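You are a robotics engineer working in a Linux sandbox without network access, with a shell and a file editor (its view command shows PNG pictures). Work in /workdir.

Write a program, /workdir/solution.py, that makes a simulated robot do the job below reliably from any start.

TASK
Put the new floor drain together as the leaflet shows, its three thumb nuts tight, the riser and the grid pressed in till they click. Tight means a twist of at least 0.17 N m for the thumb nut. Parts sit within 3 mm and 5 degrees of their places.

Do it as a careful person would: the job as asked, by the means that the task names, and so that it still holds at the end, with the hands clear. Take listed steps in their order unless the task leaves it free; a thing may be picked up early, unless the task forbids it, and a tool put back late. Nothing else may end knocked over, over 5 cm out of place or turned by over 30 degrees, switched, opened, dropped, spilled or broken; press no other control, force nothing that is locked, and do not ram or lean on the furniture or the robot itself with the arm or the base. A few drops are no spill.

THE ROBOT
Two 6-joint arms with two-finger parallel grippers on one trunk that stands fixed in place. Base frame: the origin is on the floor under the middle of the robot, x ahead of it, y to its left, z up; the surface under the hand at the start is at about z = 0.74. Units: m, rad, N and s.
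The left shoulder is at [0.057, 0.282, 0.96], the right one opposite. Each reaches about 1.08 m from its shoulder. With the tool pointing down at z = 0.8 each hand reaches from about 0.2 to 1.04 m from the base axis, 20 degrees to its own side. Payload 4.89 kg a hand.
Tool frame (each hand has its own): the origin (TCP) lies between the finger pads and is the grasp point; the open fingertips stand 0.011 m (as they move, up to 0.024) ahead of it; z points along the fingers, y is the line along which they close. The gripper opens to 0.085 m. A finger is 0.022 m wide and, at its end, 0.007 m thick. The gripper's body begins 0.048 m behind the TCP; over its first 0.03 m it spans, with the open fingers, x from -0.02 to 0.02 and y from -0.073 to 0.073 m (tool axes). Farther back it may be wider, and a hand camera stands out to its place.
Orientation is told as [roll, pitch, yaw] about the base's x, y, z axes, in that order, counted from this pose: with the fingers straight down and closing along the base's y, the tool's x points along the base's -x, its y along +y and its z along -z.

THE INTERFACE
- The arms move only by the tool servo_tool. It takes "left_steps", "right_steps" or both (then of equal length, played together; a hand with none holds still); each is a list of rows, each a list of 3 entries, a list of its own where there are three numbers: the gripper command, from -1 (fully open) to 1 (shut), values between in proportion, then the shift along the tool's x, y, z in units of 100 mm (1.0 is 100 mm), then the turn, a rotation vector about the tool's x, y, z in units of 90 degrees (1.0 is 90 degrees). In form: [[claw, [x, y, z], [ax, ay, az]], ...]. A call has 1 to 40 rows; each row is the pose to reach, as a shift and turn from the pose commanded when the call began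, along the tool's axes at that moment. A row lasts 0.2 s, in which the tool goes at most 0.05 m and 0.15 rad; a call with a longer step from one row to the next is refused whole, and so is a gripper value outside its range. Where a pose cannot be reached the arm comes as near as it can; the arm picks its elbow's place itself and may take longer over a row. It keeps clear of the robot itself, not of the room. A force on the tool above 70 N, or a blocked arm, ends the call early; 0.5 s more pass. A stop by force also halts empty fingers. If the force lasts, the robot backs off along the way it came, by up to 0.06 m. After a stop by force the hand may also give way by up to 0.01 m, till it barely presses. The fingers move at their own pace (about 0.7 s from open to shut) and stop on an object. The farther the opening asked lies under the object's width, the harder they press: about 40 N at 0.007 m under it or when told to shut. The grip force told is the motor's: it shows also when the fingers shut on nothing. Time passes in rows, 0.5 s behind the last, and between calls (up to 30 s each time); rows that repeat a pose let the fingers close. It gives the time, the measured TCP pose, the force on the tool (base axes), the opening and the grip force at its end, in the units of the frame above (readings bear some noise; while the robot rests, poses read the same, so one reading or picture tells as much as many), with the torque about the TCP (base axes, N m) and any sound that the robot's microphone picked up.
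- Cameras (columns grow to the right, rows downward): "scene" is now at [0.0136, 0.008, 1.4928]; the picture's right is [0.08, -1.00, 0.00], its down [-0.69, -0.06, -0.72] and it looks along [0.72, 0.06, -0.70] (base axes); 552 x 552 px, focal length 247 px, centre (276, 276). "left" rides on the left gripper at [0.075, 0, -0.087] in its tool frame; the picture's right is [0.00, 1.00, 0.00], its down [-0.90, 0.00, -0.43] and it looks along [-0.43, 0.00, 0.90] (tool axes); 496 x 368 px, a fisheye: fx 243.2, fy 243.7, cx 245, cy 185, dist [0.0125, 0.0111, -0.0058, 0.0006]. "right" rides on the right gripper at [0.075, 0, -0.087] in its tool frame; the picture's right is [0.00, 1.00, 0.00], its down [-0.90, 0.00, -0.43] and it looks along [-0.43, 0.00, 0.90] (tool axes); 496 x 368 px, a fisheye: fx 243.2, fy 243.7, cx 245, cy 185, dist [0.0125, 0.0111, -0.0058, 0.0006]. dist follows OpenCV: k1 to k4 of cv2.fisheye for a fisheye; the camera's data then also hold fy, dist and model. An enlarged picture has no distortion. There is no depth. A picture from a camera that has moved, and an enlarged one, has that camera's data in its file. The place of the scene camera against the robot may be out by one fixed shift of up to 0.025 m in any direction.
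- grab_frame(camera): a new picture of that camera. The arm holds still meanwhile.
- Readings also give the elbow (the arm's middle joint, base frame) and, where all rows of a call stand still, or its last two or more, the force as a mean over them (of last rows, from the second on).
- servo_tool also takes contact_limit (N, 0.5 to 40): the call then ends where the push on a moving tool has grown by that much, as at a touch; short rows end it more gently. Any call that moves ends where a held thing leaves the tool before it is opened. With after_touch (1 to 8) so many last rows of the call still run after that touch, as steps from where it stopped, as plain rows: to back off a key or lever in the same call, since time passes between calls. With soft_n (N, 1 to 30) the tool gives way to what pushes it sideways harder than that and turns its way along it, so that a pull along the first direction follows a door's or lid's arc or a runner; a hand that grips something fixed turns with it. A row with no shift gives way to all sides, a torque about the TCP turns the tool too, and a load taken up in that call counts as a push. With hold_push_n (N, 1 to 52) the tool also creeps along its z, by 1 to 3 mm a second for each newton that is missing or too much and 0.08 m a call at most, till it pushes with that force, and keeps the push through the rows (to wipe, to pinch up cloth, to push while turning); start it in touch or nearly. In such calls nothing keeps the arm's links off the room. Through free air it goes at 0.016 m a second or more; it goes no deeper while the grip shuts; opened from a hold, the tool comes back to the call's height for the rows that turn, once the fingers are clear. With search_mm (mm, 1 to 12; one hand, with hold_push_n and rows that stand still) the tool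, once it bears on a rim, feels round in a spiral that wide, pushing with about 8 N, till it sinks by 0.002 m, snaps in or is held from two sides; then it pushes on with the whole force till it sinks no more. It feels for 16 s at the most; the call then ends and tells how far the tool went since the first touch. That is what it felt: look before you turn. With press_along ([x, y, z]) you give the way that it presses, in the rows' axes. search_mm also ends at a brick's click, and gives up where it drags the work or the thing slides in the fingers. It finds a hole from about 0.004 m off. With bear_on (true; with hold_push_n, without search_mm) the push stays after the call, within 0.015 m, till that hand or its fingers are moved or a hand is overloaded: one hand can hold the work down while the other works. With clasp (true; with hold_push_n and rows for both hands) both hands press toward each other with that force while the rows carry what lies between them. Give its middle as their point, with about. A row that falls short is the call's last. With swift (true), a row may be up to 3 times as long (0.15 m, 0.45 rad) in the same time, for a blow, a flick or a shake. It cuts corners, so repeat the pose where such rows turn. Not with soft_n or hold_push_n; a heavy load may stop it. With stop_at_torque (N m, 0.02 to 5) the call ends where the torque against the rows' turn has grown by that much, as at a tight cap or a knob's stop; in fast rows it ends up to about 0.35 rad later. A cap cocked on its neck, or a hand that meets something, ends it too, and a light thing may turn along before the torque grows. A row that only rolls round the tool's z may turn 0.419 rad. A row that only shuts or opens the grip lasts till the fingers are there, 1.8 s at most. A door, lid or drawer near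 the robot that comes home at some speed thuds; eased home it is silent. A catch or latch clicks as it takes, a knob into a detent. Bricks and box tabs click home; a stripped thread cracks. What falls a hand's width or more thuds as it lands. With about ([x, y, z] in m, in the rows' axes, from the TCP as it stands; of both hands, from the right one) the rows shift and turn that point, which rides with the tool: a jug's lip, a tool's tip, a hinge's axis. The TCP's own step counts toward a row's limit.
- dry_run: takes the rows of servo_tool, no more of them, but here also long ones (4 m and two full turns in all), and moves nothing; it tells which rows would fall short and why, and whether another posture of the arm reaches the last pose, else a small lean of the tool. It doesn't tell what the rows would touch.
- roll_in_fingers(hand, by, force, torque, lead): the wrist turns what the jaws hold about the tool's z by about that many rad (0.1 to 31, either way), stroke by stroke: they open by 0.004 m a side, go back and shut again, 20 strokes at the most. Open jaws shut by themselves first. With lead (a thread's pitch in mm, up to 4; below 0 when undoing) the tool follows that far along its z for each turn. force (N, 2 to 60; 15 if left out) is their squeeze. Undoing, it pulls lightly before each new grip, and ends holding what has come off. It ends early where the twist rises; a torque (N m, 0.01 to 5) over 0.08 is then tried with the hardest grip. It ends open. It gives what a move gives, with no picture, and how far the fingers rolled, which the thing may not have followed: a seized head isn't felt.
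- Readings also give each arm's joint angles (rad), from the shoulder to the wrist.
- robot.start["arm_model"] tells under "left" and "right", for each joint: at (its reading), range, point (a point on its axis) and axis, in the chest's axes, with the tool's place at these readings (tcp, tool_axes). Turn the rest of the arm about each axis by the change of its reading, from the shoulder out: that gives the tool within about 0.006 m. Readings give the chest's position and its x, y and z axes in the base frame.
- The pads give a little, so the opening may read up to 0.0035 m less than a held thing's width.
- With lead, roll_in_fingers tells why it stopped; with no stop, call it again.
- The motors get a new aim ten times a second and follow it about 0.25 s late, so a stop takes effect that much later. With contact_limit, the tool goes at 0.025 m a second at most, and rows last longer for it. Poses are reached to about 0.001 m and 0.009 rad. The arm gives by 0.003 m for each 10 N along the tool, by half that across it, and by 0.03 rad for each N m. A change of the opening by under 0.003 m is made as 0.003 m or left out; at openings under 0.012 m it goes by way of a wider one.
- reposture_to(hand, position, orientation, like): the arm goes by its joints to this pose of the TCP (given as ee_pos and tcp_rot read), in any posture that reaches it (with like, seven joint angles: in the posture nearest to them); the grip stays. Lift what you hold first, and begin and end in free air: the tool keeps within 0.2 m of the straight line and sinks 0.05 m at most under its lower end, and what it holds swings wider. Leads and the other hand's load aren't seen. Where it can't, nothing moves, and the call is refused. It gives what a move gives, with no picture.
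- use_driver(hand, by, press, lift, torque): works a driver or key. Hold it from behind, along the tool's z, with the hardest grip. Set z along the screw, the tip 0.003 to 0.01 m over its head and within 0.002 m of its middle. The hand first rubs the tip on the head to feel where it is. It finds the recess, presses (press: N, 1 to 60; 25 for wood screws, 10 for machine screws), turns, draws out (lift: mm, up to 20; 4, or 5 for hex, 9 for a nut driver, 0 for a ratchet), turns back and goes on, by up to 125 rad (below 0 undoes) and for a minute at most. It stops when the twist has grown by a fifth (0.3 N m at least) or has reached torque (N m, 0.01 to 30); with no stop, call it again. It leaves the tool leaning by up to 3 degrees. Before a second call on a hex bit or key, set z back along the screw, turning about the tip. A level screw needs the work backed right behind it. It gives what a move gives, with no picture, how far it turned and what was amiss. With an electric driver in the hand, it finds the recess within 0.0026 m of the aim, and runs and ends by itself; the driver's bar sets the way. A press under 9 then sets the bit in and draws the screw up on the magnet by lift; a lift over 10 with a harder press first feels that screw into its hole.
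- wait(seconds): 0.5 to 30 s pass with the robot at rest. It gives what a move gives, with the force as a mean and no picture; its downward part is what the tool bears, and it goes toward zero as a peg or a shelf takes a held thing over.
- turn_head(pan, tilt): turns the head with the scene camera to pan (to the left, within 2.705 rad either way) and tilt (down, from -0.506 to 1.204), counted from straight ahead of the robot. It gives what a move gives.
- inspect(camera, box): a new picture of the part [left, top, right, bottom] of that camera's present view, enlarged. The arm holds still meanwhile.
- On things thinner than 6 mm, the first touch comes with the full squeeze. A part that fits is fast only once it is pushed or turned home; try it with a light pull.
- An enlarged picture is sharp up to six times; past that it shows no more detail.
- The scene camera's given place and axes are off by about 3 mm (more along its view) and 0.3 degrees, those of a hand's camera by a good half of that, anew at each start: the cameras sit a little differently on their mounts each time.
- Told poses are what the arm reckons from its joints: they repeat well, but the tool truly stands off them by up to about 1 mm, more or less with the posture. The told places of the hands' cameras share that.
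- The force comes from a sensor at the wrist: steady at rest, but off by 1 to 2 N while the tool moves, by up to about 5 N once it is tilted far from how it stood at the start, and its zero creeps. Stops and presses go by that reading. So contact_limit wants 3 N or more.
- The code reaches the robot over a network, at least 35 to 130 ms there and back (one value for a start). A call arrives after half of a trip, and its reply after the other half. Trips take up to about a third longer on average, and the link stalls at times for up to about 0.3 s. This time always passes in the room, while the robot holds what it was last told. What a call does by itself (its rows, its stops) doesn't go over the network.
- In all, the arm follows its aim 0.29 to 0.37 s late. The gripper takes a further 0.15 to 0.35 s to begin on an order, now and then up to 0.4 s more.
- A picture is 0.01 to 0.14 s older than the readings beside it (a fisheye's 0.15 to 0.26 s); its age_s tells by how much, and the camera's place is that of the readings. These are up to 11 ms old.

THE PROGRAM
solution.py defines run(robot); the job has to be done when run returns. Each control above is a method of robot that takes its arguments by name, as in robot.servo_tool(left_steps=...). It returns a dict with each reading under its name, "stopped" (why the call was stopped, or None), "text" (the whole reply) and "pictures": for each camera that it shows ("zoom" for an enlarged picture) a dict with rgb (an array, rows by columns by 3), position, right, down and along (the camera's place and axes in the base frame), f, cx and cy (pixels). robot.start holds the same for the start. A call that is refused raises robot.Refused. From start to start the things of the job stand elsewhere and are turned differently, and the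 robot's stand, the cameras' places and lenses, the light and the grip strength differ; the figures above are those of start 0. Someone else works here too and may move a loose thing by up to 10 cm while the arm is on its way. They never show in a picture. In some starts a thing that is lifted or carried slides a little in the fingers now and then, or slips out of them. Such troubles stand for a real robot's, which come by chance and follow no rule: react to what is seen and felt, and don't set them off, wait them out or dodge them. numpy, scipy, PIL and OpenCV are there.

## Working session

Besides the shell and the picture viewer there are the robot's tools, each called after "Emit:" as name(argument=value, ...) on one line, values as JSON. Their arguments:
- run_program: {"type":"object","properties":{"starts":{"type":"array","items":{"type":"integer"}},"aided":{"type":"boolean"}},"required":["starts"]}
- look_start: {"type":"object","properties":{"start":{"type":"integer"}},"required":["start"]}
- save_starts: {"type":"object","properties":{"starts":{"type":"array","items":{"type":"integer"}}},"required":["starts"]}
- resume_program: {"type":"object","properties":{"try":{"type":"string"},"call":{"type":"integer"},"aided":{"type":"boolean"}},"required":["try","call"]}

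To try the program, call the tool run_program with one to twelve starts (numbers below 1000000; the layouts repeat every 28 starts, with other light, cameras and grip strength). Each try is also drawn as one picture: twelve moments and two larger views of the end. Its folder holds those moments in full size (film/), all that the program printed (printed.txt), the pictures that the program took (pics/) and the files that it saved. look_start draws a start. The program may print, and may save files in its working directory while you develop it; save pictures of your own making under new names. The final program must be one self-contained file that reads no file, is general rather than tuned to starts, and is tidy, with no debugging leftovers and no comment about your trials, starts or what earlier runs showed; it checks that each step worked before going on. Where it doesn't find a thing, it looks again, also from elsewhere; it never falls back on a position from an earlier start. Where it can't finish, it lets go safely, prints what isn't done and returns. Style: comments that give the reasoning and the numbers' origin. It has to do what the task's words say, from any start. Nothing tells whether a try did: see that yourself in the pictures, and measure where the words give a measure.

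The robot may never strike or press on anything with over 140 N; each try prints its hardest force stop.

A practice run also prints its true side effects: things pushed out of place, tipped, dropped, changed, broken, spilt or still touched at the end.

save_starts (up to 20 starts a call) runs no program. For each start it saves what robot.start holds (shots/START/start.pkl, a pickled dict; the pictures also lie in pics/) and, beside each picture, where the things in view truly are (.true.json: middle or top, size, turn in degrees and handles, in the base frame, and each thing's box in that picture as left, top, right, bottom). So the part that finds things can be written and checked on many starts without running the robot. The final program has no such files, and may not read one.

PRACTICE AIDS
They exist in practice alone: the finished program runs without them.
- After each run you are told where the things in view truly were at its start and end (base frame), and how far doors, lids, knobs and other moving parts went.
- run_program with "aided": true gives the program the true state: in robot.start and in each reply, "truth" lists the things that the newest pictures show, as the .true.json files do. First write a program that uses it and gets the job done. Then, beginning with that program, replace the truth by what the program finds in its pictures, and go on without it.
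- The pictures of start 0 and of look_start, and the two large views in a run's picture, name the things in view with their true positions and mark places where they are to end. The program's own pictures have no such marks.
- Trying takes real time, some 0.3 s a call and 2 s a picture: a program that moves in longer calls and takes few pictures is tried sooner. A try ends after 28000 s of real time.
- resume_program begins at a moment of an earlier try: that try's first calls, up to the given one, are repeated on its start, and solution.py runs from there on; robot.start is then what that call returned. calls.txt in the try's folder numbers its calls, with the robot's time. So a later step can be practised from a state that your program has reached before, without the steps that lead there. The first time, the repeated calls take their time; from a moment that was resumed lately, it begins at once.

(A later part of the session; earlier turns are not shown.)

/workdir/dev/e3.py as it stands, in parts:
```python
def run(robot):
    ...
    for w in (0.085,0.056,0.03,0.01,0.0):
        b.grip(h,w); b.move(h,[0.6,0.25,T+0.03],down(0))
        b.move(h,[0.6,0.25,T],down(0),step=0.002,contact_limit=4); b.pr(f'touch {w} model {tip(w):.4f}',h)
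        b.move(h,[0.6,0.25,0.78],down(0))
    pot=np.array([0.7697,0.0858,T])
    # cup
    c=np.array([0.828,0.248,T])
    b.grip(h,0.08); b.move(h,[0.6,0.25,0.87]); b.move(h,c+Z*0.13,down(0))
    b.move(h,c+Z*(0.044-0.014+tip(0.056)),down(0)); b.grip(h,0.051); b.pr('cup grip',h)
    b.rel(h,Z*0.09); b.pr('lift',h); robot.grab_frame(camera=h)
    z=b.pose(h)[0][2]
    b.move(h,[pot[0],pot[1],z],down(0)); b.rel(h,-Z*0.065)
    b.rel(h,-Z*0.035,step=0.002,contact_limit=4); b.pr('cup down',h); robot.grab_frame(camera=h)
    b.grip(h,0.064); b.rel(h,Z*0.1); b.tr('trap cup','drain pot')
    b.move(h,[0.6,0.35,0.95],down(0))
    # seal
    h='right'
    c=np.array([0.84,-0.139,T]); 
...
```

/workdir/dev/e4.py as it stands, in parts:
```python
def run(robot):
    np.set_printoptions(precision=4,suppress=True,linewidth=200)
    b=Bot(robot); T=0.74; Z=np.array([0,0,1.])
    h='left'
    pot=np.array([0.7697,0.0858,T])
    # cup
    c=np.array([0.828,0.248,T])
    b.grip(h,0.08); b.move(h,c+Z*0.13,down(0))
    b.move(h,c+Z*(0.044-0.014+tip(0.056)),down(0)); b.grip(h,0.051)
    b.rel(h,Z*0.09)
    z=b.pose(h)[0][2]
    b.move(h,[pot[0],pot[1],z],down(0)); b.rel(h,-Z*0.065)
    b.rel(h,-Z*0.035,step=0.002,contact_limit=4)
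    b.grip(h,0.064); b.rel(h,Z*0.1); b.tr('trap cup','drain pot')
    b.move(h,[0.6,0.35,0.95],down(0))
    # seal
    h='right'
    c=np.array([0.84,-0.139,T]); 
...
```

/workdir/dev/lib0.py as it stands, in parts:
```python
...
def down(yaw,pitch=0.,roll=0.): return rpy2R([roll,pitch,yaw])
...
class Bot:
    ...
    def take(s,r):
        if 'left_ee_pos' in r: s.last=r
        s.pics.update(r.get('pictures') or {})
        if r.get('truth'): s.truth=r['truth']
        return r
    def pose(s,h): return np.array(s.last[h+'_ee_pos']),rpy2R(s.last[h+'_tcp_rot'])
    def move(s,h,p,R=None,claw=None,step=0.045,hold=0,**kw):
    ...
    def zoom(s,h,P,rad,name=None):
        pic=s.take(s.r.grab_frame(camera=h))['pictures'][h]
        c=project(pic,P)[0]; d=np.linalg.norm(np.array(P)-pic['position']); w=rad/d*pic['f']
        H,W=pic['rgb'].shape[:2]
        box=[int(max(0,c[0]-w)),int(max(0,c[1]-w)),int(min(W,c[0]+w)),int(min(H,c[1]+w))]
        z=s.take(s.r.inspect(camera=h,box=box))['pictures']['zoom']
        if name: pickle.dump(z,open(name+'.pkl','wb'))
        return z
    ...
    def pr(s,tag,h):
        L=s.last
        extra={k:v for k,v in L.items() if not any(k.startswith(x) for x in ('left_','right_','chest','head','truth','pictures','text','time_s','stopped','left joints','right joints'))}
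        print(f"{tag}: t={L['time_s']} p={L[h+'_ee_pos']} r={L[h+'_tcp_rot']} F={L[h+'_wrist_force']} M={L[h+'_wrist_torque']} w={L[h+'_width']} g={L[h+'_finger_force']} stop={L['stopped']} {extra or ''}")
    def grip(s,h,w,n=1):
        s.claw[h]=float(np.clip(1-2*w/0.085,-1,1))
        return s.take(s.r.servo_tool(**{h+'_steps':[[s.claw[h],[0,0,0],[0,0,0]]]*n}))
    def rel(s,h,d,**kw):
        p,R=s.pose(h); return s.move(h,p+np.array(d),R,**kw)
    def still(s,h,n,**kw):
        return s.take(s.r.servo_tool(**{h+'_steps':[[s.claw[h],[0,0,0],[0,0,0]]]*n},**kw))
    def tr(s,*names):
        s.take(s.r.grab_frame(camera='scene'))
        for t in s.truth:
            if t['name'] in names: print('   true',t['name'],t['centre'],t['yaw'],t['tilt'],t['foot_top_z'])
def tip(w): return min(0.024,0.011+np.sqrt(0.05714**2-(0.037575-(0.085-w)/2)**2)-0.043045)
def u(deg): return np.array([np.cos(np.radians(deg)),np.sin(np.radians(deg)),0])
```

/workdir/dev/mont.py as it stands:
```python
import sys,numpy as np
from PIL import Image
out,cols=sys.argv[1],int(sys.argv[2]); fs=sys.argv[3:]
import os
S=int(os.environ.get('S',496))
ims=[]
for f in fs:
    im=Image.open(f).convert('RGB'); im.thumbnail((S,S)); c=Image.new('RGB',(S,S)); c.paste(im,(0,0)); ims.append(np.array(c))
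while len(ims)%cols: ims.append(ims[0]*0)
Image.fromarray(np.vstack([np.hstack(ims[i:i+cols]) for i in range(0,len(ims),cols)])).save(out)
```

View /workdir/pics/a.png

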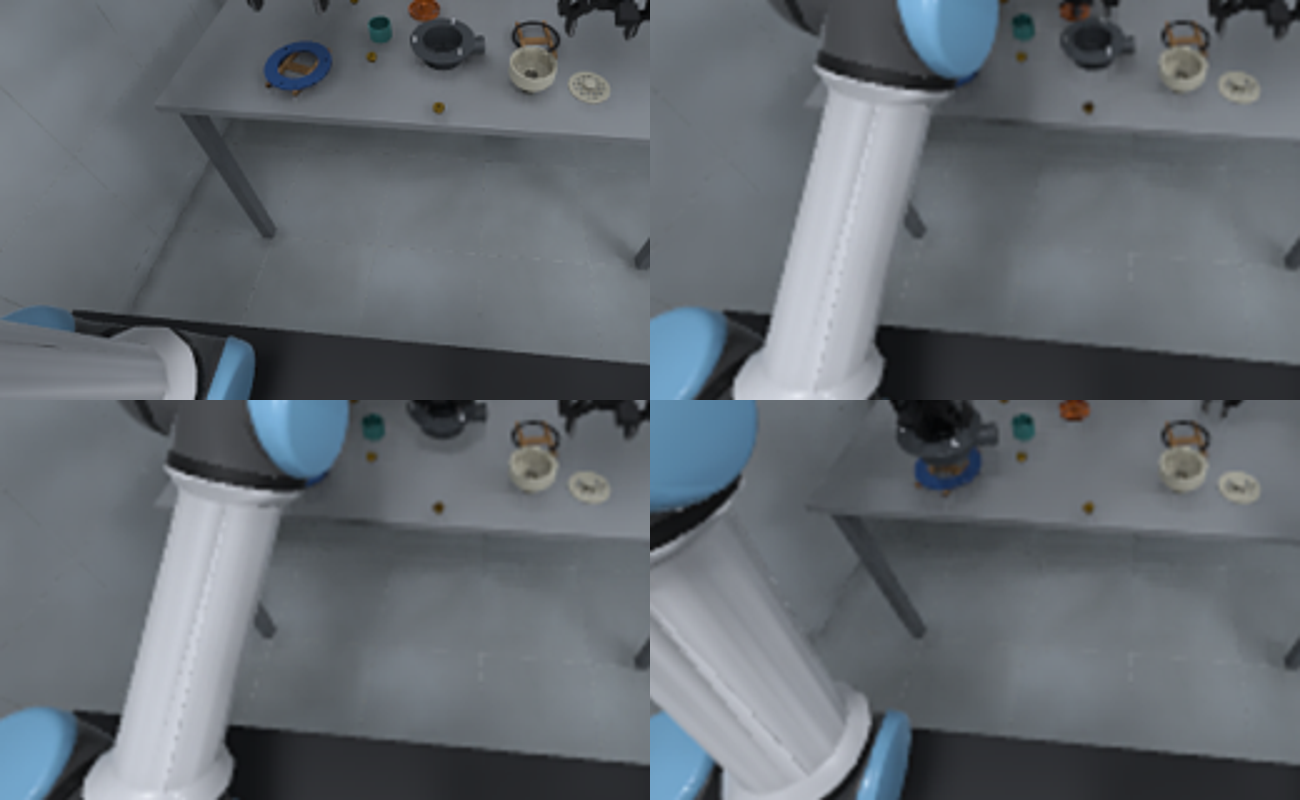

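```bash
cd /workdir; python3 - <<'EOF'
s=open('dev/lib0.py').read()
s=s.replace("        if 'left_ee_pos' in r: s.last=r\n","        if 'left_ee_pos' in r: s.last=r\n        if r.get('stopped') and 'as much as was asked' not in r['stopped']: print('  STOP',r['time_s'],r['stopped'])\n        if 'sound' in r['text']: print('  SOUND',r.get('time_s'),[l for l in r['text'].split(chr(10)) if 'sound' in l])\n")
s=s.replace("stop={L['stopped']} {extra or ''}","stop={str(L['stopped'])[:20]} {extra or ''}")
open('dev/lib0.py','w').write(s)
s=open('dev/e4.py').read()
s=s.replace("b.grip(h,0.051)\n    b.rel(h,Z*0.09)","b.grip(h,0.051); b.pr('cup grip',h)\n    b.rel(h,Z*0.09); b.pr('lift',h); b.tr('trap cup'); assert b.last[h+'_width']>0.054")
open('dev/e4.py','w').write(s)
EOF
cat dev/lib0.py dev/e4.py > solution.py
```

```text
(no output)
```

Emit:
run_program(starts=[0], aided=true)

```text
start 0: the program ran to its end; ended at 71 s after 64 calls; force stops 0; side effects: drain nut2 is still touched; picture: runs/007_start0/film.png
truly, at the start (base frame, m): drain pot middle [0.772, 0.075, 0.777], turned -168.0 degrees; trap cup middle [0.828, 0.248, 0.762], turned 159.0 degrees; flange seal middle [0.84, -0.139, 0.754], turned -82.0 degrees; clamp ring middle [0.698, 0.415, 0.756], turned -105.0 degrees; hair sieve middle [0.935, 0.151, 0.754], turned 8.0 degrees; thumb nut middle [0.957, 0.347, 0.748], turned 156.0 degrees; thumb nut middle [0.742, 0.253, 0.748], turned 103.0 degrees; thumb nut middle [0.603, 0.079, 0.748], turned 147.0 degrees; drain riser middle [0.684, -0.116, 0.782], turned 87.0 degrees; drain grid middle [0.696, -0.251, 0.748], turned 94.0 degrees; seal rest middle [0.84, -0.139, 0.746], turned -82.0 degrees; ring rest middle [0.698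, 0.415, 0.746], turned -105.0 degrees
truly, at the end (base frame, m): drain pot middle [0.772, 0.076, 0.777], turned -167.0 degrees; trap cup middle [0.769, 0.087, 0.766], turned 161.0 degrees; flange seal middle [0.77, 0.087, 0.798], turned -81.0 degrees; clamp ring middle [0.77, 0.087, 0.805], turned -167.0 degrees; hair sieve middle [0.935, 0.151, 0.754], turned 8.0 degrees; thumb nut middle [0.957, 0.347, 0.748], turned 156.0 degrees; thumb nut middle [0.756, 0.15, 0.823], turned 104.0 degrees; thumb nut middle [0.603, 0.079, 0.748], turned 147.0 degrees; drain riser middle [0.684, -0.116, 0.782], turned 87.0 degrees; drain grid middle [0.696, -0.251, 0.748], turned 94.0 degrees; ring rest middle [0.698, 0.415, 0.746], turned -105.0 degrees; seal rest middle [0.84, -0.139, 0.746], turned -82.0 degrees; drain leaflet middle [1.137, 0.115, 0.873], turned -83.0 degrees
.01] w=0.0095 g=28.0 stop=None 
lift: t=28.8 p=[0.8219, -0.1907, 0.8676] r=[0.005, 0.0, -0.347] F=[0.0, -0.3, -0.9] M=[0.03, 0.0, -0.04] w=0.0095 g=28.2 stop=None 
   true flange seal [0.84, -0.139, 0.844] -82.0 0 [0.842, 0.847]
hover: t=32.1 p=[0.7511, 0.0339, 0.8299] r=[0.005, 0.0, -0.347] F=[0.3, -0.6, -0.3] M=[0.09, 0.05, -0.01] w=0.0095 g=27.8 stop=None 
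   true flange seal [0.77, 0.085, 0.806] -82.0 0 [0.803, 0.809]
seal down: t=34.9 p=[0.7514, 0.0345, 0.8236] r=[-0.004, -0.004, -0.347] F=[0.7, -0.1, 0.1] M=[0.03, 0.08, 0.0] w=0.0095 g=27.6 stop=stopped in row 11 (r 
   true flange seal [0.77, 0.085, 0.799] -82.0 0 [0.796, 0.802]
   true drain pot [0.773, 0.075, 0.777] -168.0 0 [0.74, 0.815]
   true flange seal [0.77, 0.085, 0.798] -82.0 0 [0.796, 0.801]
ring grip: t=48.0 p=[0.64, 0.4308, 0.7727] r=[0.001, -0.002, 1.307] F=[-0.3, 0.3, 0.3] M=[-0.02, -0.04, 0.02] w=0.0295 g=39.6 stop=None 
lift: t=49.4 p=[0.6397, 0.4309, 0.872] r=[0.003, 0.0, 1.307] F=[-0.2, -0.6, -1.5] M=[0.11, -0.01, 0.0] w=0.0295 g=39.7 stop=None 
   true clamp ring [0.697, 0.415, 0.855] -105.0 1 [0.85, 0.86]
hover: t=53.1 p=[0.7574, 0.1445, 0.8391] r=[0.002, 0.0, 0.211] F=[-0.1, -0.3, -0.2] M=[0.1, -0.03, 0.02] w=0.0295 g=40.0 stop=None 
   true drain pot [0.773, 0.075, 0.777] -168.0 0 [0.74, 0.815]
   true clamp ring [0.77, 0.086, 0.822] -168.0 1 [0.817, 0.827]
ring down: t=55.9 p=[0.7576, 0.1447, 0.8327] r=[-0.002, 0.0, 0.21] F=[-0.5, 0.2, -1.5] M=[0.09, 0.0, -0.03] w=0.0295 g=39.7 stop=stopped in row 10 (l 
   true drain pot [0.772, 0.075, 0.777] -168.0 0 [0.74, 0.815]
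   true clamp ring [0.77, 0.086, 0.816] -168.0 0 [0.812, 0.821]
   true drain pot [0.773, 0.075, 0.777] -168.0 0 [0.74, 0.815]
   true flange seal [0.77, 0.086, 0.798] -82.0 0 [0.796, 0.801]
   true clamp ring [0.77, 0.086, 0.805] -168.0 0 [0.801, 0.809]
nut grip: t=63.9 p=[0.7425, 0.2536, 0.7702] r=[0.002, 0.002, -0.003] F=[0.1, -0.2, 0.3] M=[0.04, 0.01, 0.01] w=0.0232 g=23.6 stop=None 
hover: t=68.0 p=[0.756, 0.1487, 0.8499] r=[0.005, 0.005, 0.005] F=[-0.4, -0.4, -0.1] M=[0.06, -0.08, 0.01] w=0.0232 g=22.8 stop=None 
nut down: t=70.8 p=[0.7565, 0.1491, 0.8447] r=[0.004, 0.002, 0.005] F=[0.0, -0.5, 0.8] M=[0.09, -0.04, 0.01] w=0.0232 g=23.6 stop=stopped in row 10 (l 
   true drain pot [0.772, 0.076, 0.777] -167.0 0 [0.74, 0.815]
   true thumb nut [0.957, 0.347, 0.748] 156.0 0 [0.74, 0.757]
   true thumb nut [0.756, 0.15, 0.823] 104.0 0 [0.814, 0.831]
   true thumb nut [0.603, 0.079, 0.748] 147.0 0 [0.74, 0.757]
```

```bash
cd /workdir; cat > dev/e5.py <<'EOF'
def run(robot):
    np.set_printoptions(precision=4,suppress=True,linewidth=200)
    b=Bot(robot); T=0.74; Z=np.array([0,0,1.])
    h='left'; b.claw[h]=1-2*0.018/0.085
    b.take(robot.wait(seconds=0.5))
    b.still(h,5,hold_push_n=4); b.pr('push',h); b.tr('thumb nut','drain pot')
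    for i in range(4):
        r=b.take(robot.roll_in_fingers(hand=h,by=12,lead=1.0,torque=0.25)); b.pr('roll',h); b.tr('thumb nut','drain pot')
        if i==0: print(r['text'])
    robot.grab_frame(camera=h)
EOF
cat dev/lib0.py dev/e5.py > solution.py
```

```text
(no output)
```

Emit:
resume_program(try="runs/007_start0", call=64, aided=true)

```text
start 0: the program ran to its end; ended at 282 s after 12 calls; force stops 0; side effects: none; picture: runs/008_start0/film.png
truly, at the start (base frame, m): drain pot middle [0.772, 0.075, 0.777], turned -168.0 degrees; trap cup middle [0.828, 0.248, 0.762], turned 159.0 degrees; flange seal middle [0.84, -0.139, 0.754], turned -82.0 degrees; clamp ring middle [0.698, 0.415, 0.756], turned -105.0 degrees; hair sieve middle [0.935, 0.151, 0.754], turned 8.0 degrees; thumb nut middle [0.957, 0.347, 0.748], turned 156.0 degrees; thumb nut middle [0.742, 0.253, 0.748], turned 103.0 degrees; thumb nut middle [0.603, 0.079, 0.748], turned 147.0 degrees; drain riser middle [0.684, -0.116, 0.782], turned 87.0 degrees; drain grid middle [0.696, -0.251, 0.748], turned 94.0 degrees; seal rest middle [0.84, -0.139, 0.746], turned -82.0 degrees; ring rest middle [0.698, 0.415, 0.746], turned -105.0 degrees
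truly, at the end (base frame, m): drain pot middle [0.686, 0.123, 0.777], turned 107.0 degrees; trap cup middle [0.696, 0.126, 0.766], turned 76.0 degrees; flange seal middle [0.697, 0.127, 0.799], turned -166.0 degrees; clamp ring middle [0.697, 0.126, 0.805], turned 108.0 degrees; hair sieve middle [0.958, 0.103, 0.754], turned 24.0 degrees; thumb nut middle [0.957, 0.347, 0.748], turned 156.0 degrees; thumb nut middle [0.758, 0.146, 0.817], turned -154.0 degrees; thumb nut middle [0.587, 0.098, 0.748], turned -165.0 degrees; drain riser middle [0.684, -0.116, 0.782], turned 87.0 degrees; drain grid middle [0.696, -0.251, 0.748], turned 94.0 degrees; ring rest middle [0.698, 0.415, 0.746], turned -105.0 degrees; seal rest middle [0.84, -0.139, 0.746], turned -82.0 degrees; drain leaflet middle [1.137, 0.115, 0.873], turned -83.0 degrees
.007, -2.562] F=[0.1, -0.5, -0.4] M=[0.07, 0.02, 0.02] w=0.0352 g=0.1 stop=None {'fingers rolled': 12.008, 'strokes': 5}
   true drain pot [0.772, 0.076, 0.777] -169.0 0 [0.74, 0.815]
   true thumb nut [0.957, 0.347, 0.748] 156.0 0 [0.74, 0.757]
   true thumb nut [0.757, 0.15, 0.821] 138.0 0 [0.812, 0.829]
   true thumb nut [0.603, 0.079, 0.748] 147.0 0 [0.74, 0.757]
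time_s: 117.0
left_ee_pos: [0.7567, 0.1495, 0.8434]
left_tcp_rot: [0.009, -0.007, -2.562]
left_wrist_force: [0.1, -0.5, -0.4]
left_mean force: [-0.07, -0.58, -0.65]
left_wrist_torque: [0.07, 0.02, 0.02]
left_width: 0.0352
left_finger_force: 0.1
left_joint angles: [0.187, 0.749, 0.0, 1.314, 2.065, 1.56, -2.377]
left_elbow: [0.3432, 0.3591, 1.2708]
right_ee_pos: [0.5992, -0.3494, 0.9497]
right_tcp_rot: [0.0, 0.005, -0.003]
right_wrist_force: [0.0, -0.7, -0.4]
right_mean force: [0.07, -0.92, -0.26]
right_wrist_torque: [0.1, 0.01, -0.01]
right_width: 0.0155
right_finger_force: 0.1
right_joint angles: [-0.119, 0.195, 0.0, 1.866, 2.056, 1.571, -0.117]
right_elbow: [0.1428, -0.4231, 1.377]
chest position: [-0.0001, -0.0, 0.96]
chest axes: [[1.0, 0.0, 0.0], [0.0, 1.0, 0.0], [0.0, 0.0, 1.0]]
head pan, tilt: [0.08, 0.771]
fingers rolled: 12.008
strokes: 5
roll: t=168.0 p=[0.757, 0.1485, 0.8419] r=[-0.012, -0.014, -1.982] F=[0.1, -0.7, -1.0] M=[0.1, 0.02, 0.01] w=0.0352 g=0.0 stop=None {'fingers rolled': 12.008, 'strokes': 5}
   true drain pot [0.764, 0.075, 0.777] -175.0 0 [0.74, 0.815]
   true thumb nut [0.957, 0.347, 0.748] 156.0 0 [0.74, 0.757]
   true thumb nut [0.757, 0.15, 0.819] 171.0 0 [0.811, 0.828]
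   true thumb nut [0.603, 0.079, 0.748] 147.0 0 [0.74, 0.757]
roll: t=219.0 p=[0.7563, 0.1467, 0.8396] r=[-0.026, -0.003, -1.417] F=[-0.4, -0.8, -0.9] M=[0.13, -0.06, 0.01] w=0.0352 g=0.1 stop=None {'fingers rolled': 12.008, 'strokes': 5}
   true drain pot [0.681, 0.146, 0.777] 91.0 0 [0.74, 0.815]
   true thumb nut [0.957, 0.347, 0.748] 156.0 0 [0.74, 0.757]
   true thumb nut [0.756, 0.148, 0.817] -156.0 0 [0.809, 0.826]
   true thumb nut [0.587, 0.098, 0.748] -165.0 0 [0.74, 0.757]
roll: t=281.9 p=[0.758, 0.1463, 0.84] r=[-0.033, 0.009, -0.86] F=[-0.2, -0.8, -0.3] M=[0.12, -0.05, 0.01] w=0.0352 g=0.1 stop=None {'fingers rolled': 12.008, 'strokes': 7}
   true drain pot [0.686, 0.123, 0.777] 107.0 0 [0.74, 0.815]
   true thumb nut [0.957, 0.347, 0.748] 156.0 0 [0.74, 0.757]
   true thumb nut [0.758, 0.146, 0.817] -154.0 0 [0.809, 0.826]
   true thumb nut [0.587, 0.098, 0.748] -165.0 0 [0.74, 0.757]
```

```bash
cd /workdir; R=$(ls -d runs/* | tail -1); echo $R; grep -v "0.748\]" $R/printed.txt | cut -c1-600
```

```text
runs/008_start0
push: t=74.0 p=[0.7564, 0.1492, 0.8443] r=[0.003, 0.002, 0.005] F=[-1.0, -0.4, 4.5] M=[0.09, 0.0, 0.0] w=0.0232 g=23.9 stop=None 
   true drain pot [0.772, 0.076, 0.777] -167.0 0 [0.74, 0.815]
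   true thumb nut [0.756, 0.15, 0.823] 104.0 0 [0.814, 0.831]
roll: t=117.0 p=[0.7567, 0.1495, 0.8434] r=[0.009, -0.007, -2.562] F=[0.1, -0.5, -0.4] M=[0.07, 0.02, 0.02] w=0.0352 g=0.1 stop=None {'fingers rolled': 12.008, 'strokes': 5}
   true drain pot [0.772, 0.076, 0.777] -169.0 0 [0.74, 0.815]
   true thumb nut [0.757, 0.15, 0.821] 138.0 0 [0.812, 0.829]
time_s: 117.0
left_ee_pos: [0.7567, 0.1495, 0.8434]
left_tcp_rot: [0.009, -0.007, -2.562]
left_wrist_force: [0.1, -0.5, -0.4]
left_mean force: [-0.07, -0.58, -0.65]
left_wrist_torque: [0.07, 0.02, 0.02]
left_width: 0.0352
left_finger_force: 0.1
left_joint angles: [0.187, 0.749, 0.0, 1.314, 2.065, 1.56, -2.377]
left_elbow: [0.3432, 0.3591, 1.2708]
right_ee_pos: [0.5992, -0.3494, 0.9497]
right_tcp_rot: [0.0, 0.005, -0.003]
right_wrist_force: [0.0, -0.7, -0.4]
right_mean force: [0.07, -0.92, -0.26]
right_wrist_torque: [0.1, 0.01, -0.01]
right_width: 0.0155
right_finger_force: 0.1
right_joint angles: [-0.119, 0.195, 0.0, 1.866, 2.056, 1.571, -0.117]
right_elbow: [0.1428, -0.4231, 1.377]
chest position: [-0.0001, -0.0, 0.96]
chest axes: [[1.0, 0.0, 0.0], [0.0, 1.0, 0.0], [0.0, 0.0, 1.0]]
head pan, tilt: [0.08, 0.771]
fingers rolled: 12.008
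strokes: 5
roll: t=168.0 p=[0.757, 0.1485, 0.8419] r=[-0.012, -0.014, -1.982] F=[0.1, -0.7, -1.0] M=[0.1, 0.02, 0.01] w=0.0352 g=0.0 stop=None {'fingers rolled': 12.008, 'strokes': 5}
   true drain pot [0.764, 0.075, 0.777] -175.0 0 [0.74, 0.815]
   true thumb nut [0.757, 0.15, 0.819] 171.0 0 [0.811, 0.828]
roll: t=219.0 p=[0.7563, 0.1467, 0.8396] r=[-0.026, -0.003, -1.417] F=[-0.4, -0.8, -0.9] M=[0.13, -0.06, 0.01] w=0.0352 g=0.1 stop=None {'fingers rolled': 12.008, 'strokes': 5}
   true drain pot [0.681, 0.146, 0.777] 91.0 0 [0.74, 0.815]
   true thumb nut [0.756, 0.148, 0.817] -156.0 0 [0.809, 0.826]
roll: t=281.9 p=[0.758, 0.1463, 0.84] r=[-0.033, 0.009, -0.86] F=[-0.2, -0.8, -0.3] M=[0.12, -0.05, 0.01] w=0.0352 g=0.1 stop=None {'fingers rolled': 12.008, 'strokes': 7}
   true drain pot [0.686, 0.123, 0.777] 107.0 0 [0.74, 0.815]
   true thumb nut [0.758, 0.146, 0.817] -154.0 0 [0.809, 0.826]
```

```bash
cd /workdir; cat > dev/e6.py <<'EOF'
def claw(w): return float(np.clip(1-2*w/0.085,-1,1))
def run(robot):
    np.set_printoptions(precision=4,suppress=True,linewidth=200)
    b=Bot(robot); T=0.74; Z=np.array([0,0,1.])
    pot=np.array([0.7695,0.087,T])
    h='left'; b.claw[h]=claw(0.018); b.claw['right']=claw(0.016)
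    b.take(robot.wait(seconds=0.5))
    b.still(h,3,hold_push_n=3); b.pr('push',h)
    def turn(a,dz=0,pre=None,post=None,**kw):
        n=int(np.ceil(abs(a)/0.41)); rows=[]
        if pre is not None: b.claw[h]=pre; rows.append([pre,[0,0,0],[0,0,0]])
        rows+=[[b.claw[h],[0,0,dz*10*(i+1)/n],[0,0,a*(i+1)/n/(np.pi/2)]] for i in range(n)]
        if post is not None: b.claw[h]=post; rows.append([post]+rows[-1][1:])
        return b.take(robot.servo_tool(**{h+'_steps':rows},**kw))
    turn(2.9,2.9/6283,stop_at_torque=0.08); b.pr('first',h); b.tr('drain pot')
    for i in range(4):
        try:
            turn(-5.6,pre=claw(0.034)); b.pr('back',h)
            turn(5.6,5.6/6283,pre=claw(0.02),stop_at_torque=0.08); b.pr('fwd',h); b.tr('drain pot')
        except robot.Refused as e: print('refused',e); return
    b.tr('thumb nut')
    turn(-4.0,pre=claw(0.034)); b.pr('back',h)
    g='right'
    R=down(np.radians(102),np.radians(-35))
    c=pot+u(-78)*0.053+Z*0.069
    p=c-R@np.array([0.011,0,0.024])
    b.move(g,p+Z*0.06+u(-78)*0.08,R,claw=claw(0.02)); b.pr('holder near',g)
    b.move(g,p+Z*0.006,R); b.pr('holder hover',g); print(p)
    b.still(g,4,hold_push_n=12,bear_on=True,press_along=list(R.T@-Z)); b.pr('holder',g); b.tr('drain pot','clamp ring')
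    robot.grab_frame(camera=g); robot.inspect(camera='scene',box=[200,170,350,320])
    for i in range(4):
        r=turn(3,3/6283,pre=claw(0.0),stop_at_torque=0.15); b.pr('fwd',h); b.pr('holder',g); b.tr('drain pot','clamp ring')
        if r['stopped']: break
        turn(-3,pre=claw(0.034)); b.pr('back',h)
    b.take(robot.wait(seconds=0.5)); b.pr('rest',h)
    for i in range(5):
        turn(0.06); b.pr('inch',h)
        if b.last[h+'_wrist_torque'][2]>0.3: break
    b.tr('drain pot','clamp ring','thumb nut')
    robot.grab_frame(camera=g); robot.grab_frame(camera=h);robot.inspect(camera='scene',box=[200,170,350,320])
EOF
cat dev/lib0.py dev/e6.py > solution.py
```

```text
(no output)
```

Emit:
resume_program(try="runs/007_start0", call=64, aided=true)

```text
start 0: the program ran to its end; ended at 150 s after 45 calls; force stops 0; side effects: drain clamp is still touched; drain nut2 is still touched; picture: runs/009_start0/film.png
truly, at the start (base frame, m): drain pot middle [0.772, 0.075, 0.777], turned -168.0 degrees; trap cup middle [0.828, 0.248, 0.762], turned 159.0 degrees; flange seal middle [0.84, -0.139, 0.754], turned -82.0 degrees; clamp ring middle [0.698, 0.415, 0.756], turned -105.0 degrees; hair sieve middle [0.935, 0.151, 0.754], turned 8.0 degrees; thumb nut middle [0.957, 0.347, 0.748], turned 156.0 degrees; thumb nut middle [0.742, 0.253, 0.748], turned 103.0 degrees; thumb nut middle [0.603, 0.079, 0.748], turned 147.0 degrees; drain riser middle [0.684, -0.116, 0.782], turned 87.0 degrees; drain grid middle [0.696, -0.251, 0.748], turned 94.0 degrees; seal rest middle [0.84, -0.139, 0.746], turned -82.0 degrees; ring rest middle [0.698, 0.415, 0.746], turned -105.0 degrees
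truly, at the end (base frame, m): drain pot middle [0.772, 0.076, 0.778], turned -168.0 degrees; trap cup middle [0.769, 0.087, 0.766], turned 160.0 degrees; clamp ring middle [0.77, 0.087, 0.805], turned -167.0 degrees; hair sieve middle [0.935, 0.151, 0.754], turned 8.0 degrees; thumb nut middle [0.957, 0.347, 0.748], turned 156.0 degrees; thumb nut middle [0.757, 0.149, 0.818], turned -118.0 degrees; thumb nut middle [0.603, 0.079, 0.748], turned 147.0 degrees; drain riser middle [0.684, -0.116, 0.782], turned 87.0 degrees; drain grid middle [0.696, -0.251, 0.748], turned 94.0 degrees; seal rest middle [0.84, -0.139, 0.746], turned -82.0 degrees; ring rest middle [0.698, 0.415, 0.746], turned -105.0 degrees; drain leaflet middle [1.137, 0.115, 0.873], turned -83.0 degrees
.7, 12.0] M=[0.0, 0.03, -0.02] w=0.0195 g=0.1 stop=None 
   true drain pot [0.772, 0.076, 0.778] -168.0 0 [0.74, 0.815]
   true clamp ring [0.77, 0.087, 0.805] -167.0 0 [0.801, 0.809]
back: t=135.3 p=[0.7565, 0.1487, 0.8381] r=[0.004, 0.0, 1.105] F=[0.2, -0.7, -0.1] M=[0.12, 0.03, 0.01] w=0.0345 g=0.1 stop=None 
fwd: t=138.5 p=[0.7564, 0.1488, 0.8376] r=[-0.005, 0.0, -1.892] F=[1.2, -0.3, -0.1] M=[0.03, 0.01, 0.11] w=0.0235 g=39.1 stop=None 
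holder: t=138.5 p=[0.7827, 0.0301, 0.8352] r=[-0.004, -0.616, 1.777] F=[-2.0, 0.4, 12.4] M=[0.04, -0.01, -0.04] w=0.0195 g=0.1 stop=None 
   true drain pot [0.772, 0.076, 0.778] -168.0 0 [0.74, 0.816]
   true clamp ring [0.77, 0.087, 0.805] -167.0 0 [0.801, 0.809]
back: t=141.6 p=[0.7564, 0.149, 0.8383] r=[0.002, -0.002, 1.107] F=[0.1, -0.4, -0.4] M=[0.07, 0.01, 0.01] w=0.0345 g=0.0 stop=None 
  STOP 143.9 stopped in row 4 (left hand): the torque grew by the amount asked; the commanded pose is now the measured one
fwd: t=143.9 p=[0.7561, 0.1488, 0.8374] r=[0.002, 0.0, 0.326] F=[-0.2, -0.3, -0.3] M=[0.03, -0.03, -0.15] w=0.024 g=39.8 stop=stopped in row 4 (le 
holder: t=143.9 p=[0.7827, 0.03, 0.8352] r=[-0.004, -0.616, 1.78] F=[-1.2, 0.3, 12.0] M=[0.02, 0.01, 0.05] w=0.0195 g=0.1 stop=stopped in row 4 (le 
   true drain pot [0.772, 0.076, 0.778] -168.0 0 [0.74, 0.816]
   true clamp ring [0.77, 0.087, 0.805] -167.0 0 [0.801, 0.809]
rest: t=145.1 p=[0.7561, 0.1487, 0.8374] r=[0.002, 0.0, 0.335] F=[-0.2, -0.5, -0.1] M=[0.06, 0.06, -0.13] w=0.024 g=40.5 stop=None 
inch: t=146.0 p=[0.7569, 0.1488, 0.8375] r=[0.004, -0.002, 0.285] F=[0.9, -0.8, -0.1] M=[0.1, -0.04, 0.19] w=0.024 g=40.4 stop=None 
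inch: t=147.0 p=[0.7569, 0.1489, 0.8374] r=[0.002, -0.002, 0.227] F=[1.5, -0.4, -0.1] M=[0.04, 0.01, 0.2] w=0.024 g=39.7 stop=None 
inch: t=147.9 p=[0.7568, 0.1488, 0.8374] r=[0.002, -0.001, 0.166] F=[1.4, -0.8, -0.9] M=[0.09, 0.01, 0.2] w=0.024 g=39.7 stop=None 
inch: t=148.9 p=[0.7568, 0.1488, 0.8374] r=[0.002, -0.002, 0.109] F=[1.0, -0.7, -0.5] M=[0.08, -0.07, 0.2] w=0.024 g=39.6 stop=None 
inch: t=149.9 p=[0.7568, 0.1488, 0.8374] r=[0.002, -0.002, 0.044] F=[1.9, -0.4, -0.4] M=[0.04, 0.07, 0.21] w=0.024 g=39.9 stop=None 
   true drain pot [0.772, 0.076, 0.778] -168.0 0 [0.74, 0.816]
   true clamp ring [0.77, 0.087, 0.805] -167.0 0 [0.801, 0.809]
   true thumb nut [0.957, 0.347, 0.748] 156.0 0 [0.74, 0.757]
   true thumb nut [0.757, 0.149, 0.818] -117.0 0 [0.809, 0.826]
   true thumb nut [0.603, 0.079, 0.748] 147.0 0 [0.74, 0.757]
```

```bash
cd /workdir; R=$(ls -d runs/* | tail -1); echo $R; grep -v "0.748\]" $R/printed.txt | cut -c1-330 | head -32; python3 dev/mont.py pics/a.png 3 $(ls $R/pics/*.png | grep -v scene | tail -5)
```

```text
runs/009_start0
push: t=73.6 p=[0.7565, 0.1491, 0.8445] r=[0.004, 0.002, 0.005] F=[-0.4, -0.3, 2.7] M=[0.05, -0.03, 0.01] w=0.0232 g=23.8 stop=None 
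first: t=76.0 p=[0.7567, 0.1492, 0.844] r=[0.0, -0.001, -2.897] F=[-1.0, -0.2, 2.8] M=[0.09, -0.07, 0.04] w=0.0232 g=23.8 stop=None 
   true drain pot [0.773, 0.076, 0.777] -168.0 0 [0.74, 0.815]
back: t=80.2 p=[0.7567, 0.1488, 0.8426] r=[0.0, -0.003, 2.704] F=[-0.5, -0.4, 0.0] M=[0.07, -0.08, 0.0] w=0.0345 g=0.1 stop=None 
fwd: t=84.8 p=[0.7572, 0.1489, 0.8417] r=[-0.002, -0.004, -2.894] F=[-0.3, 0.0, 0.2] M=[0.06, -0.06, 0.02] w=0.0235 g=15.7 stop=None 
   true drain pot [0.772, 0.076, 0.777] -168.0 0 [0.74, 0.815]
back: t=89.1 p=[0.7569, 0.1488, 0.8416] r=[-0.002, -0.004, 2.704] F=[-0.3, -0.3, -0.7] M=[0.06, -0.04, 0.02] w=0.034 g=0.0 stop=None 
fwd: t=94.6 p=[0.7562, 0.149, 0.841] r=[-0.004, -0.004, -2.895] F=[-0.2, 0.1, -0.4] M=[0.07, -0.03, 0.02] w=0.024 g=15.4 stop=None 
   true drain pot [0.772, 0.076, 0.777] -168.0 0 [0.74, 0.815]
back: t=98.9 p=[0.7566, 0.149, 0.8408] r=[-0.002, -0.003, 2.707] F=[-0.2, -0.4, 0.1] M=[0.06, -0.03, 0.03] w=0.0345 g=0.1 stop=None 
fwd: t=102.9 p=[0.7568, 0.149, 0.8397] r=[-0.003, -0.003, -2.895] F=[0.2, -1.0, -0.1] M=[0.15, 0.0, 0.02] w=0.0232 g=14.7 stop=None 
   true drain pot [0.772, 0.076, 0.777] -168.0 0 [0.74, 0.815]
back: t=107.0 p=[0.7566, 0.149, 0.8402] r=[-0.004, -0.002, 2.704] F=[-0.2, -0.6, -0.2] M=[0.09, -0.01, 0.0] w=0.0335 g=0.1 stop=None 
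fwd: t=112.3 p=[0.7567, 0.1489, 0.8394] r=[-0.004, -0.002, -2.894] F=[0.0, -0.2, -0.3] M=[0.07, -0.04, 0.03] w=0.0235 g=14.5 stop=None 
   true drain pot [0.772, 0.076, 0.777] -168.0 0 [0.74, 0.815]
   true thumb nut [0.757, 0.149, 0.819] 97.0 0 [0.81, 0.827]
back: t=115.9 p=[0.7565, 0.1488, 0.8393] r=[0.004, -0.002, 1.107] F=[0.1, -0.2, -0.2] M=[0.05, 0.02, 0.01] w=0.034 g=0.0 stop=None 
holder near: t=119.5 p=[0.7976, -0.0467, 0.8948] r=[0.002, -0.609, 1.784] F=[-0.7, 0.1, -0.7] M=[0.04, -0.06, -0.05] w=0.0195 g=0.1 stop=None 
holder hover: t=121.1 p=[0.782, 0.0299, 0.8414] r=[0.002, -0.613, 1.777] F=[-0.4, -0.3, -0.3] M=[0.05, -0.02, -0.04] w=0.0195 g=0.2 stop=None 
[0.7815 0.0305 0.835 ]
holder: t=122.7 p=[0.7822, 0.03, 0.8351] r=[-0.002, -0.616, 1.777] F=[-3.5, -0.2, 16.0] M=[-0.01, 0.09, 0.01] w=0.0195 g=1.0 stop=None 
   true drain pot [0.772, 0.076, 0.778] -168.0 0 [0.74, 0.815]
   true clamp ring [0.77, 0.087, 0.805] -168.0 0 [0.801, 0.809]
fwd: t=126.0 p=[0.7564, 0.1492, 0.8392] r=[-0.003, 0.0, -1.896] F=[1.8, -0.2, 2.1] M=[0.05, -0.02, 0.02] w=0.024 g=38.9 stop=None 
holder: t=126.0 p=[0.7823, 0.0302, 0.8352] r=[-0.002, -0.616, 1.778] F=[-2.4, 0.7, 12.3] M=[-0.02, 0.06, 0.1] w=0.0195 g=0.1 stop=None 
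   true drain pot [0.772, 0.076, 0.777] -168.0 0 [0.74, 0.815]
   true clamp ring [0.77, 0.087, 0.805] -167.0 0 [0.801, 0.809]
back: t=129.1 p=[0.7564, 0.1493, 0.8391] r=[0.001, -0.002, 1.103] F=[0.3, -0.6, -0.4] M=[0.09, 0.04, 0.0] w=0.0335 g=0.1 stop=None 
fwd: t=132.1 p=[0.7562, 0.1482, 0.8385] r=[-0.005, 0.004, -1.892] F=[1.0, -0.4, -0.3] M=[0.03, 0.02, 0.03] w=0.0232 g=40.0 stop=None 
holder: t=132.1 p=[0.7826, 0.0301, 0.8352] r=[-0.002, -0.616, 1.775] F=[-1.9, 0.7, 12.0] M=[0.0, 0.03, -0.02] w=0.0195 g=0.1 stop=None 
   true drain pot [0.772, 0.076, 0.778] -168.0 0 [0.74, 0.815]
   true clamp ring [0.77, 0.087, 0.805] -167.0 0 [0.801, 0.809]
```

View /workdir/pics/a.png

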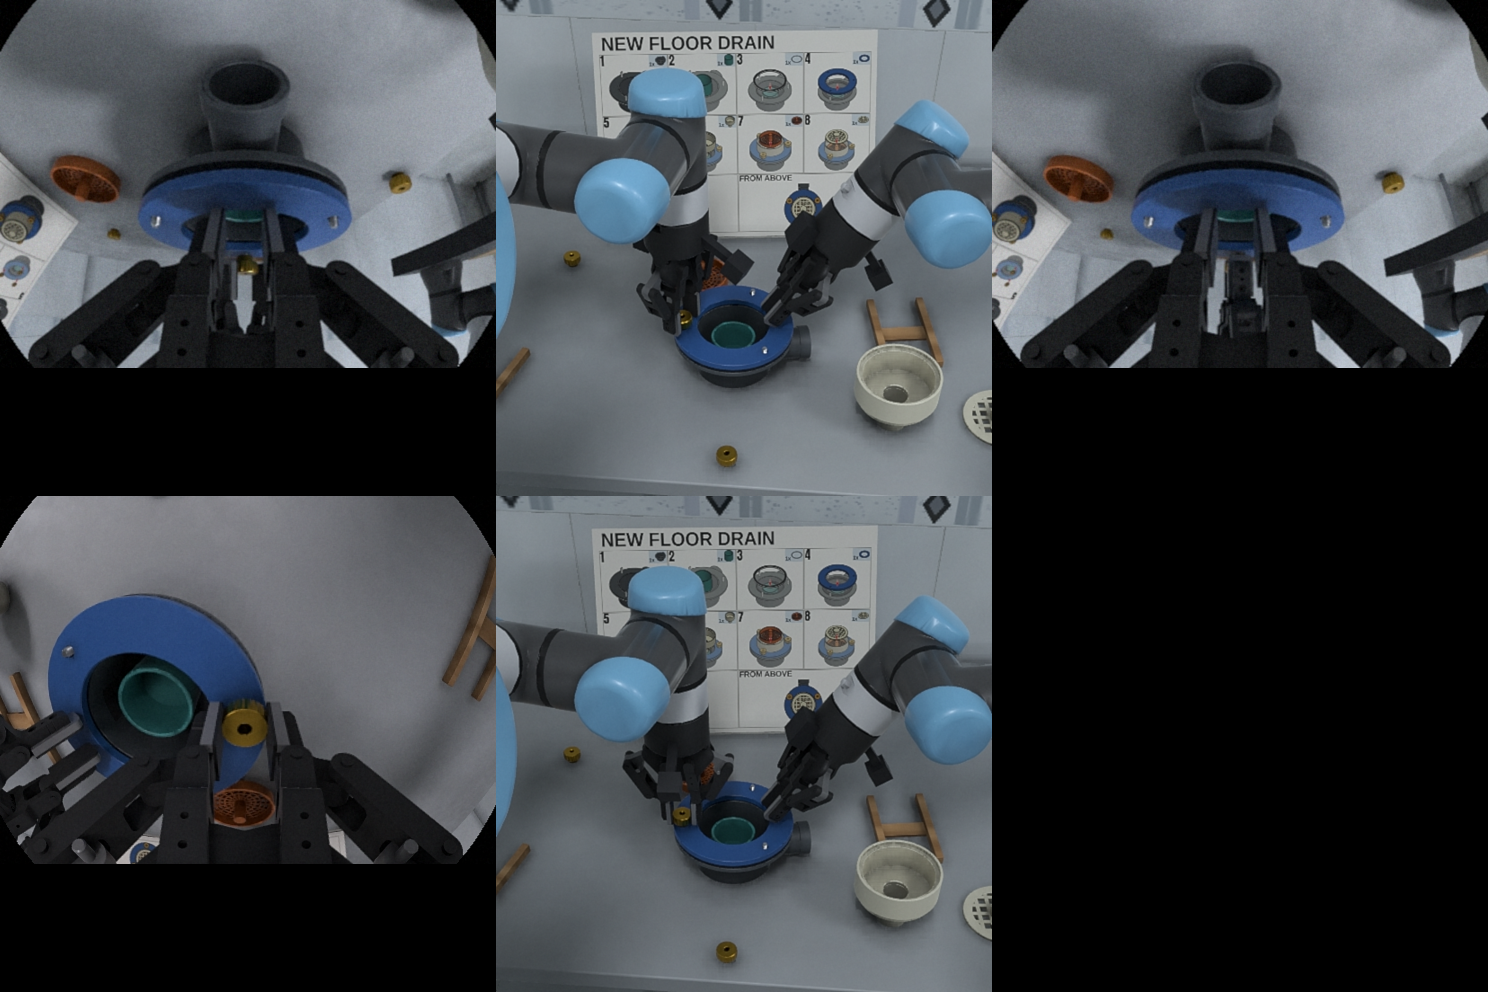

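```bash
cd /workdir; cat > dev/e7.py <<'EOF'
def claw(w): return float(np.clip(1-2*w/0.085,-1,1))
def run(robot):
    np.set_printoptions(precision=4,suppress=True,linewidth=200)
    b=Bot(robot); T=0.74; Z=np.array([0,0,1.])
    pot=np.array([0.7695,0.087,T])
    h='left'; b.claw[h]=1.; b.claw['right']=claw(0.02)
    def turn(a,dz=0,pre=None,post=None,**kw):
        n=int(np.ceil(abs(a)/0.2)); rows=[]
        rows+=[[b.claw[h],[0,0,dz*10*(i+1)/n],[0,0,a*(i+1)/n/(np.pi/2)]] for i in range(n)]
        return b.take(robot.servo_tool(**{h+'_steps':rows},**kw))
    for i in range(7):
        turn(0.4); print(b.last['left_tcp_rot'][2],b.last['left_wrist_torque'],b.last['left_width'])
    b.tr('thumb nut','drain pot')
    b.grip(h,0.036); b.rel(h,Z*0.08); b.move(h,[0.6,0.35,0.95],down(0))
    h='right'
    b.rel(h,Z*0.1); b.move(h,[0.62,-0.2,0.95],down(0)); b.tr('drain pot')
    c=np.array([0.684,-0.116,T]); g=c+u(-110)*0.0465; R=down(np.radians(-20))
    b.grip(h,0.03); b.move(h,g+Z*0.14,R); b.move(h,g+Z*(0.084-0.022+0.024),R,hold=1); b.grip(h,0); b.pr('riser grip',h); b.tr('drain riser')
    b.rel(h,Z*0.1); b.pr('lift',h); robot.grab_frame(camera=h); b.tr('drain riser')
    g=pot+u(-110)*0.0465
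    b.move(h,g+Z*0.186,R); b.move(h,g+Z*(0.086-0.042+0.069+0.006),R,hold=1); b.pr('hover',h); b.tr('drain riser'); robot.grab_frame(camera=h)
    b.rel(h,-Z*0.02,step=0.001,contact_limit=5); b.pr('down',h); b.tr('drain riser','drain pot')
    b.grip(h,0.02); b.rel(h,Z*0.05); b.tr('drain riser','drain pot')
    b.grip(h,0.085); b.move(h,pot+Z*0.135,R); b.rel(h,-Z*0.03,step=0.002,contact_limit=4); b.pr('touch',h)
    for f in (10,20,30,40):
        b.still(h,5,hold_push_n=f); b.pr(f'push {f}',h); b.tr('drain riser')
    b.rel(h,Z*0.06); b.move(h,[0.62,-0.3,0.95],down(0))
    h='left'
    c=np.array([0.935,0.151,T]); R=down(np.radians(-10),np.radians(-15))
    off=R@np.array([0.011,0,0.024])
    b.grip(h,0.03); p=c+Z*0.012-R@np.array([0.004,0,0.024])
    b.move(h,p+Z*0.08,R); b.move(h,p,R,hold=1); b.grip(h,0.007); b.pr('sieve grip',h)
    b.rel(h,Z*0.125); b.pr('lift',h); b.tr('hair sieve'); robot.grab_frame(camera=h)
    p=p+pot-c
    b.move(h,p+Z*0.125,R); b.move(h,p+Z*0.09,R,hold=1); b.tr('hair sieve')
    b.rel(h,-Z*0.03,step=0.002,contact_limit=4); b.pr('down',h); b.tr('hair sieve')
    b.grip(h,0.024); b.rel(h,Z*0.08); b.tr('hair sieve'); b.zoom(h,pot+Z*0.09,0.08); b.move(h,[0.6,0.35,0.95],down(0))
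    h='right'
    c=np.array([0.696,-0.251,T]); R=down(0)
    b.grip(h,0.045); b.move(h,c+Z*0.1,R); b.move(h,c+Z*(0.0065+tip(0.028)),R,hold=1); b.grip(h,0.02); b.pr('grid grip',h)
    b.rel(h,Z*0.12); b.tr('drain grid'); robot.grab_frame(camera=h)
    b.move(h,pot+Z*0.15,R); b.move(h,pot+Z*0.137,R,hold=1); b.tr('drain grid'); robot.grab_frame(camera=h)
    b.rel(h,-Z*0.02,step=0.001,contact_limit=4); b.pr('down',h); b.tr('drain grid')
    for f in (8,16,25,35):
        b.still(h,5,hold_push_n=f); b.pr(f'push {f}',h); b.tr('drain grid','drain riser')
    b.grip(h,0.045); b.rel(h,Z*0.06); b.zoom(h,pot+Z*0.09,0.09)
EOF
cat dev/lib0.py dev/e7.py > solution.py
```

```text
(no output)
```

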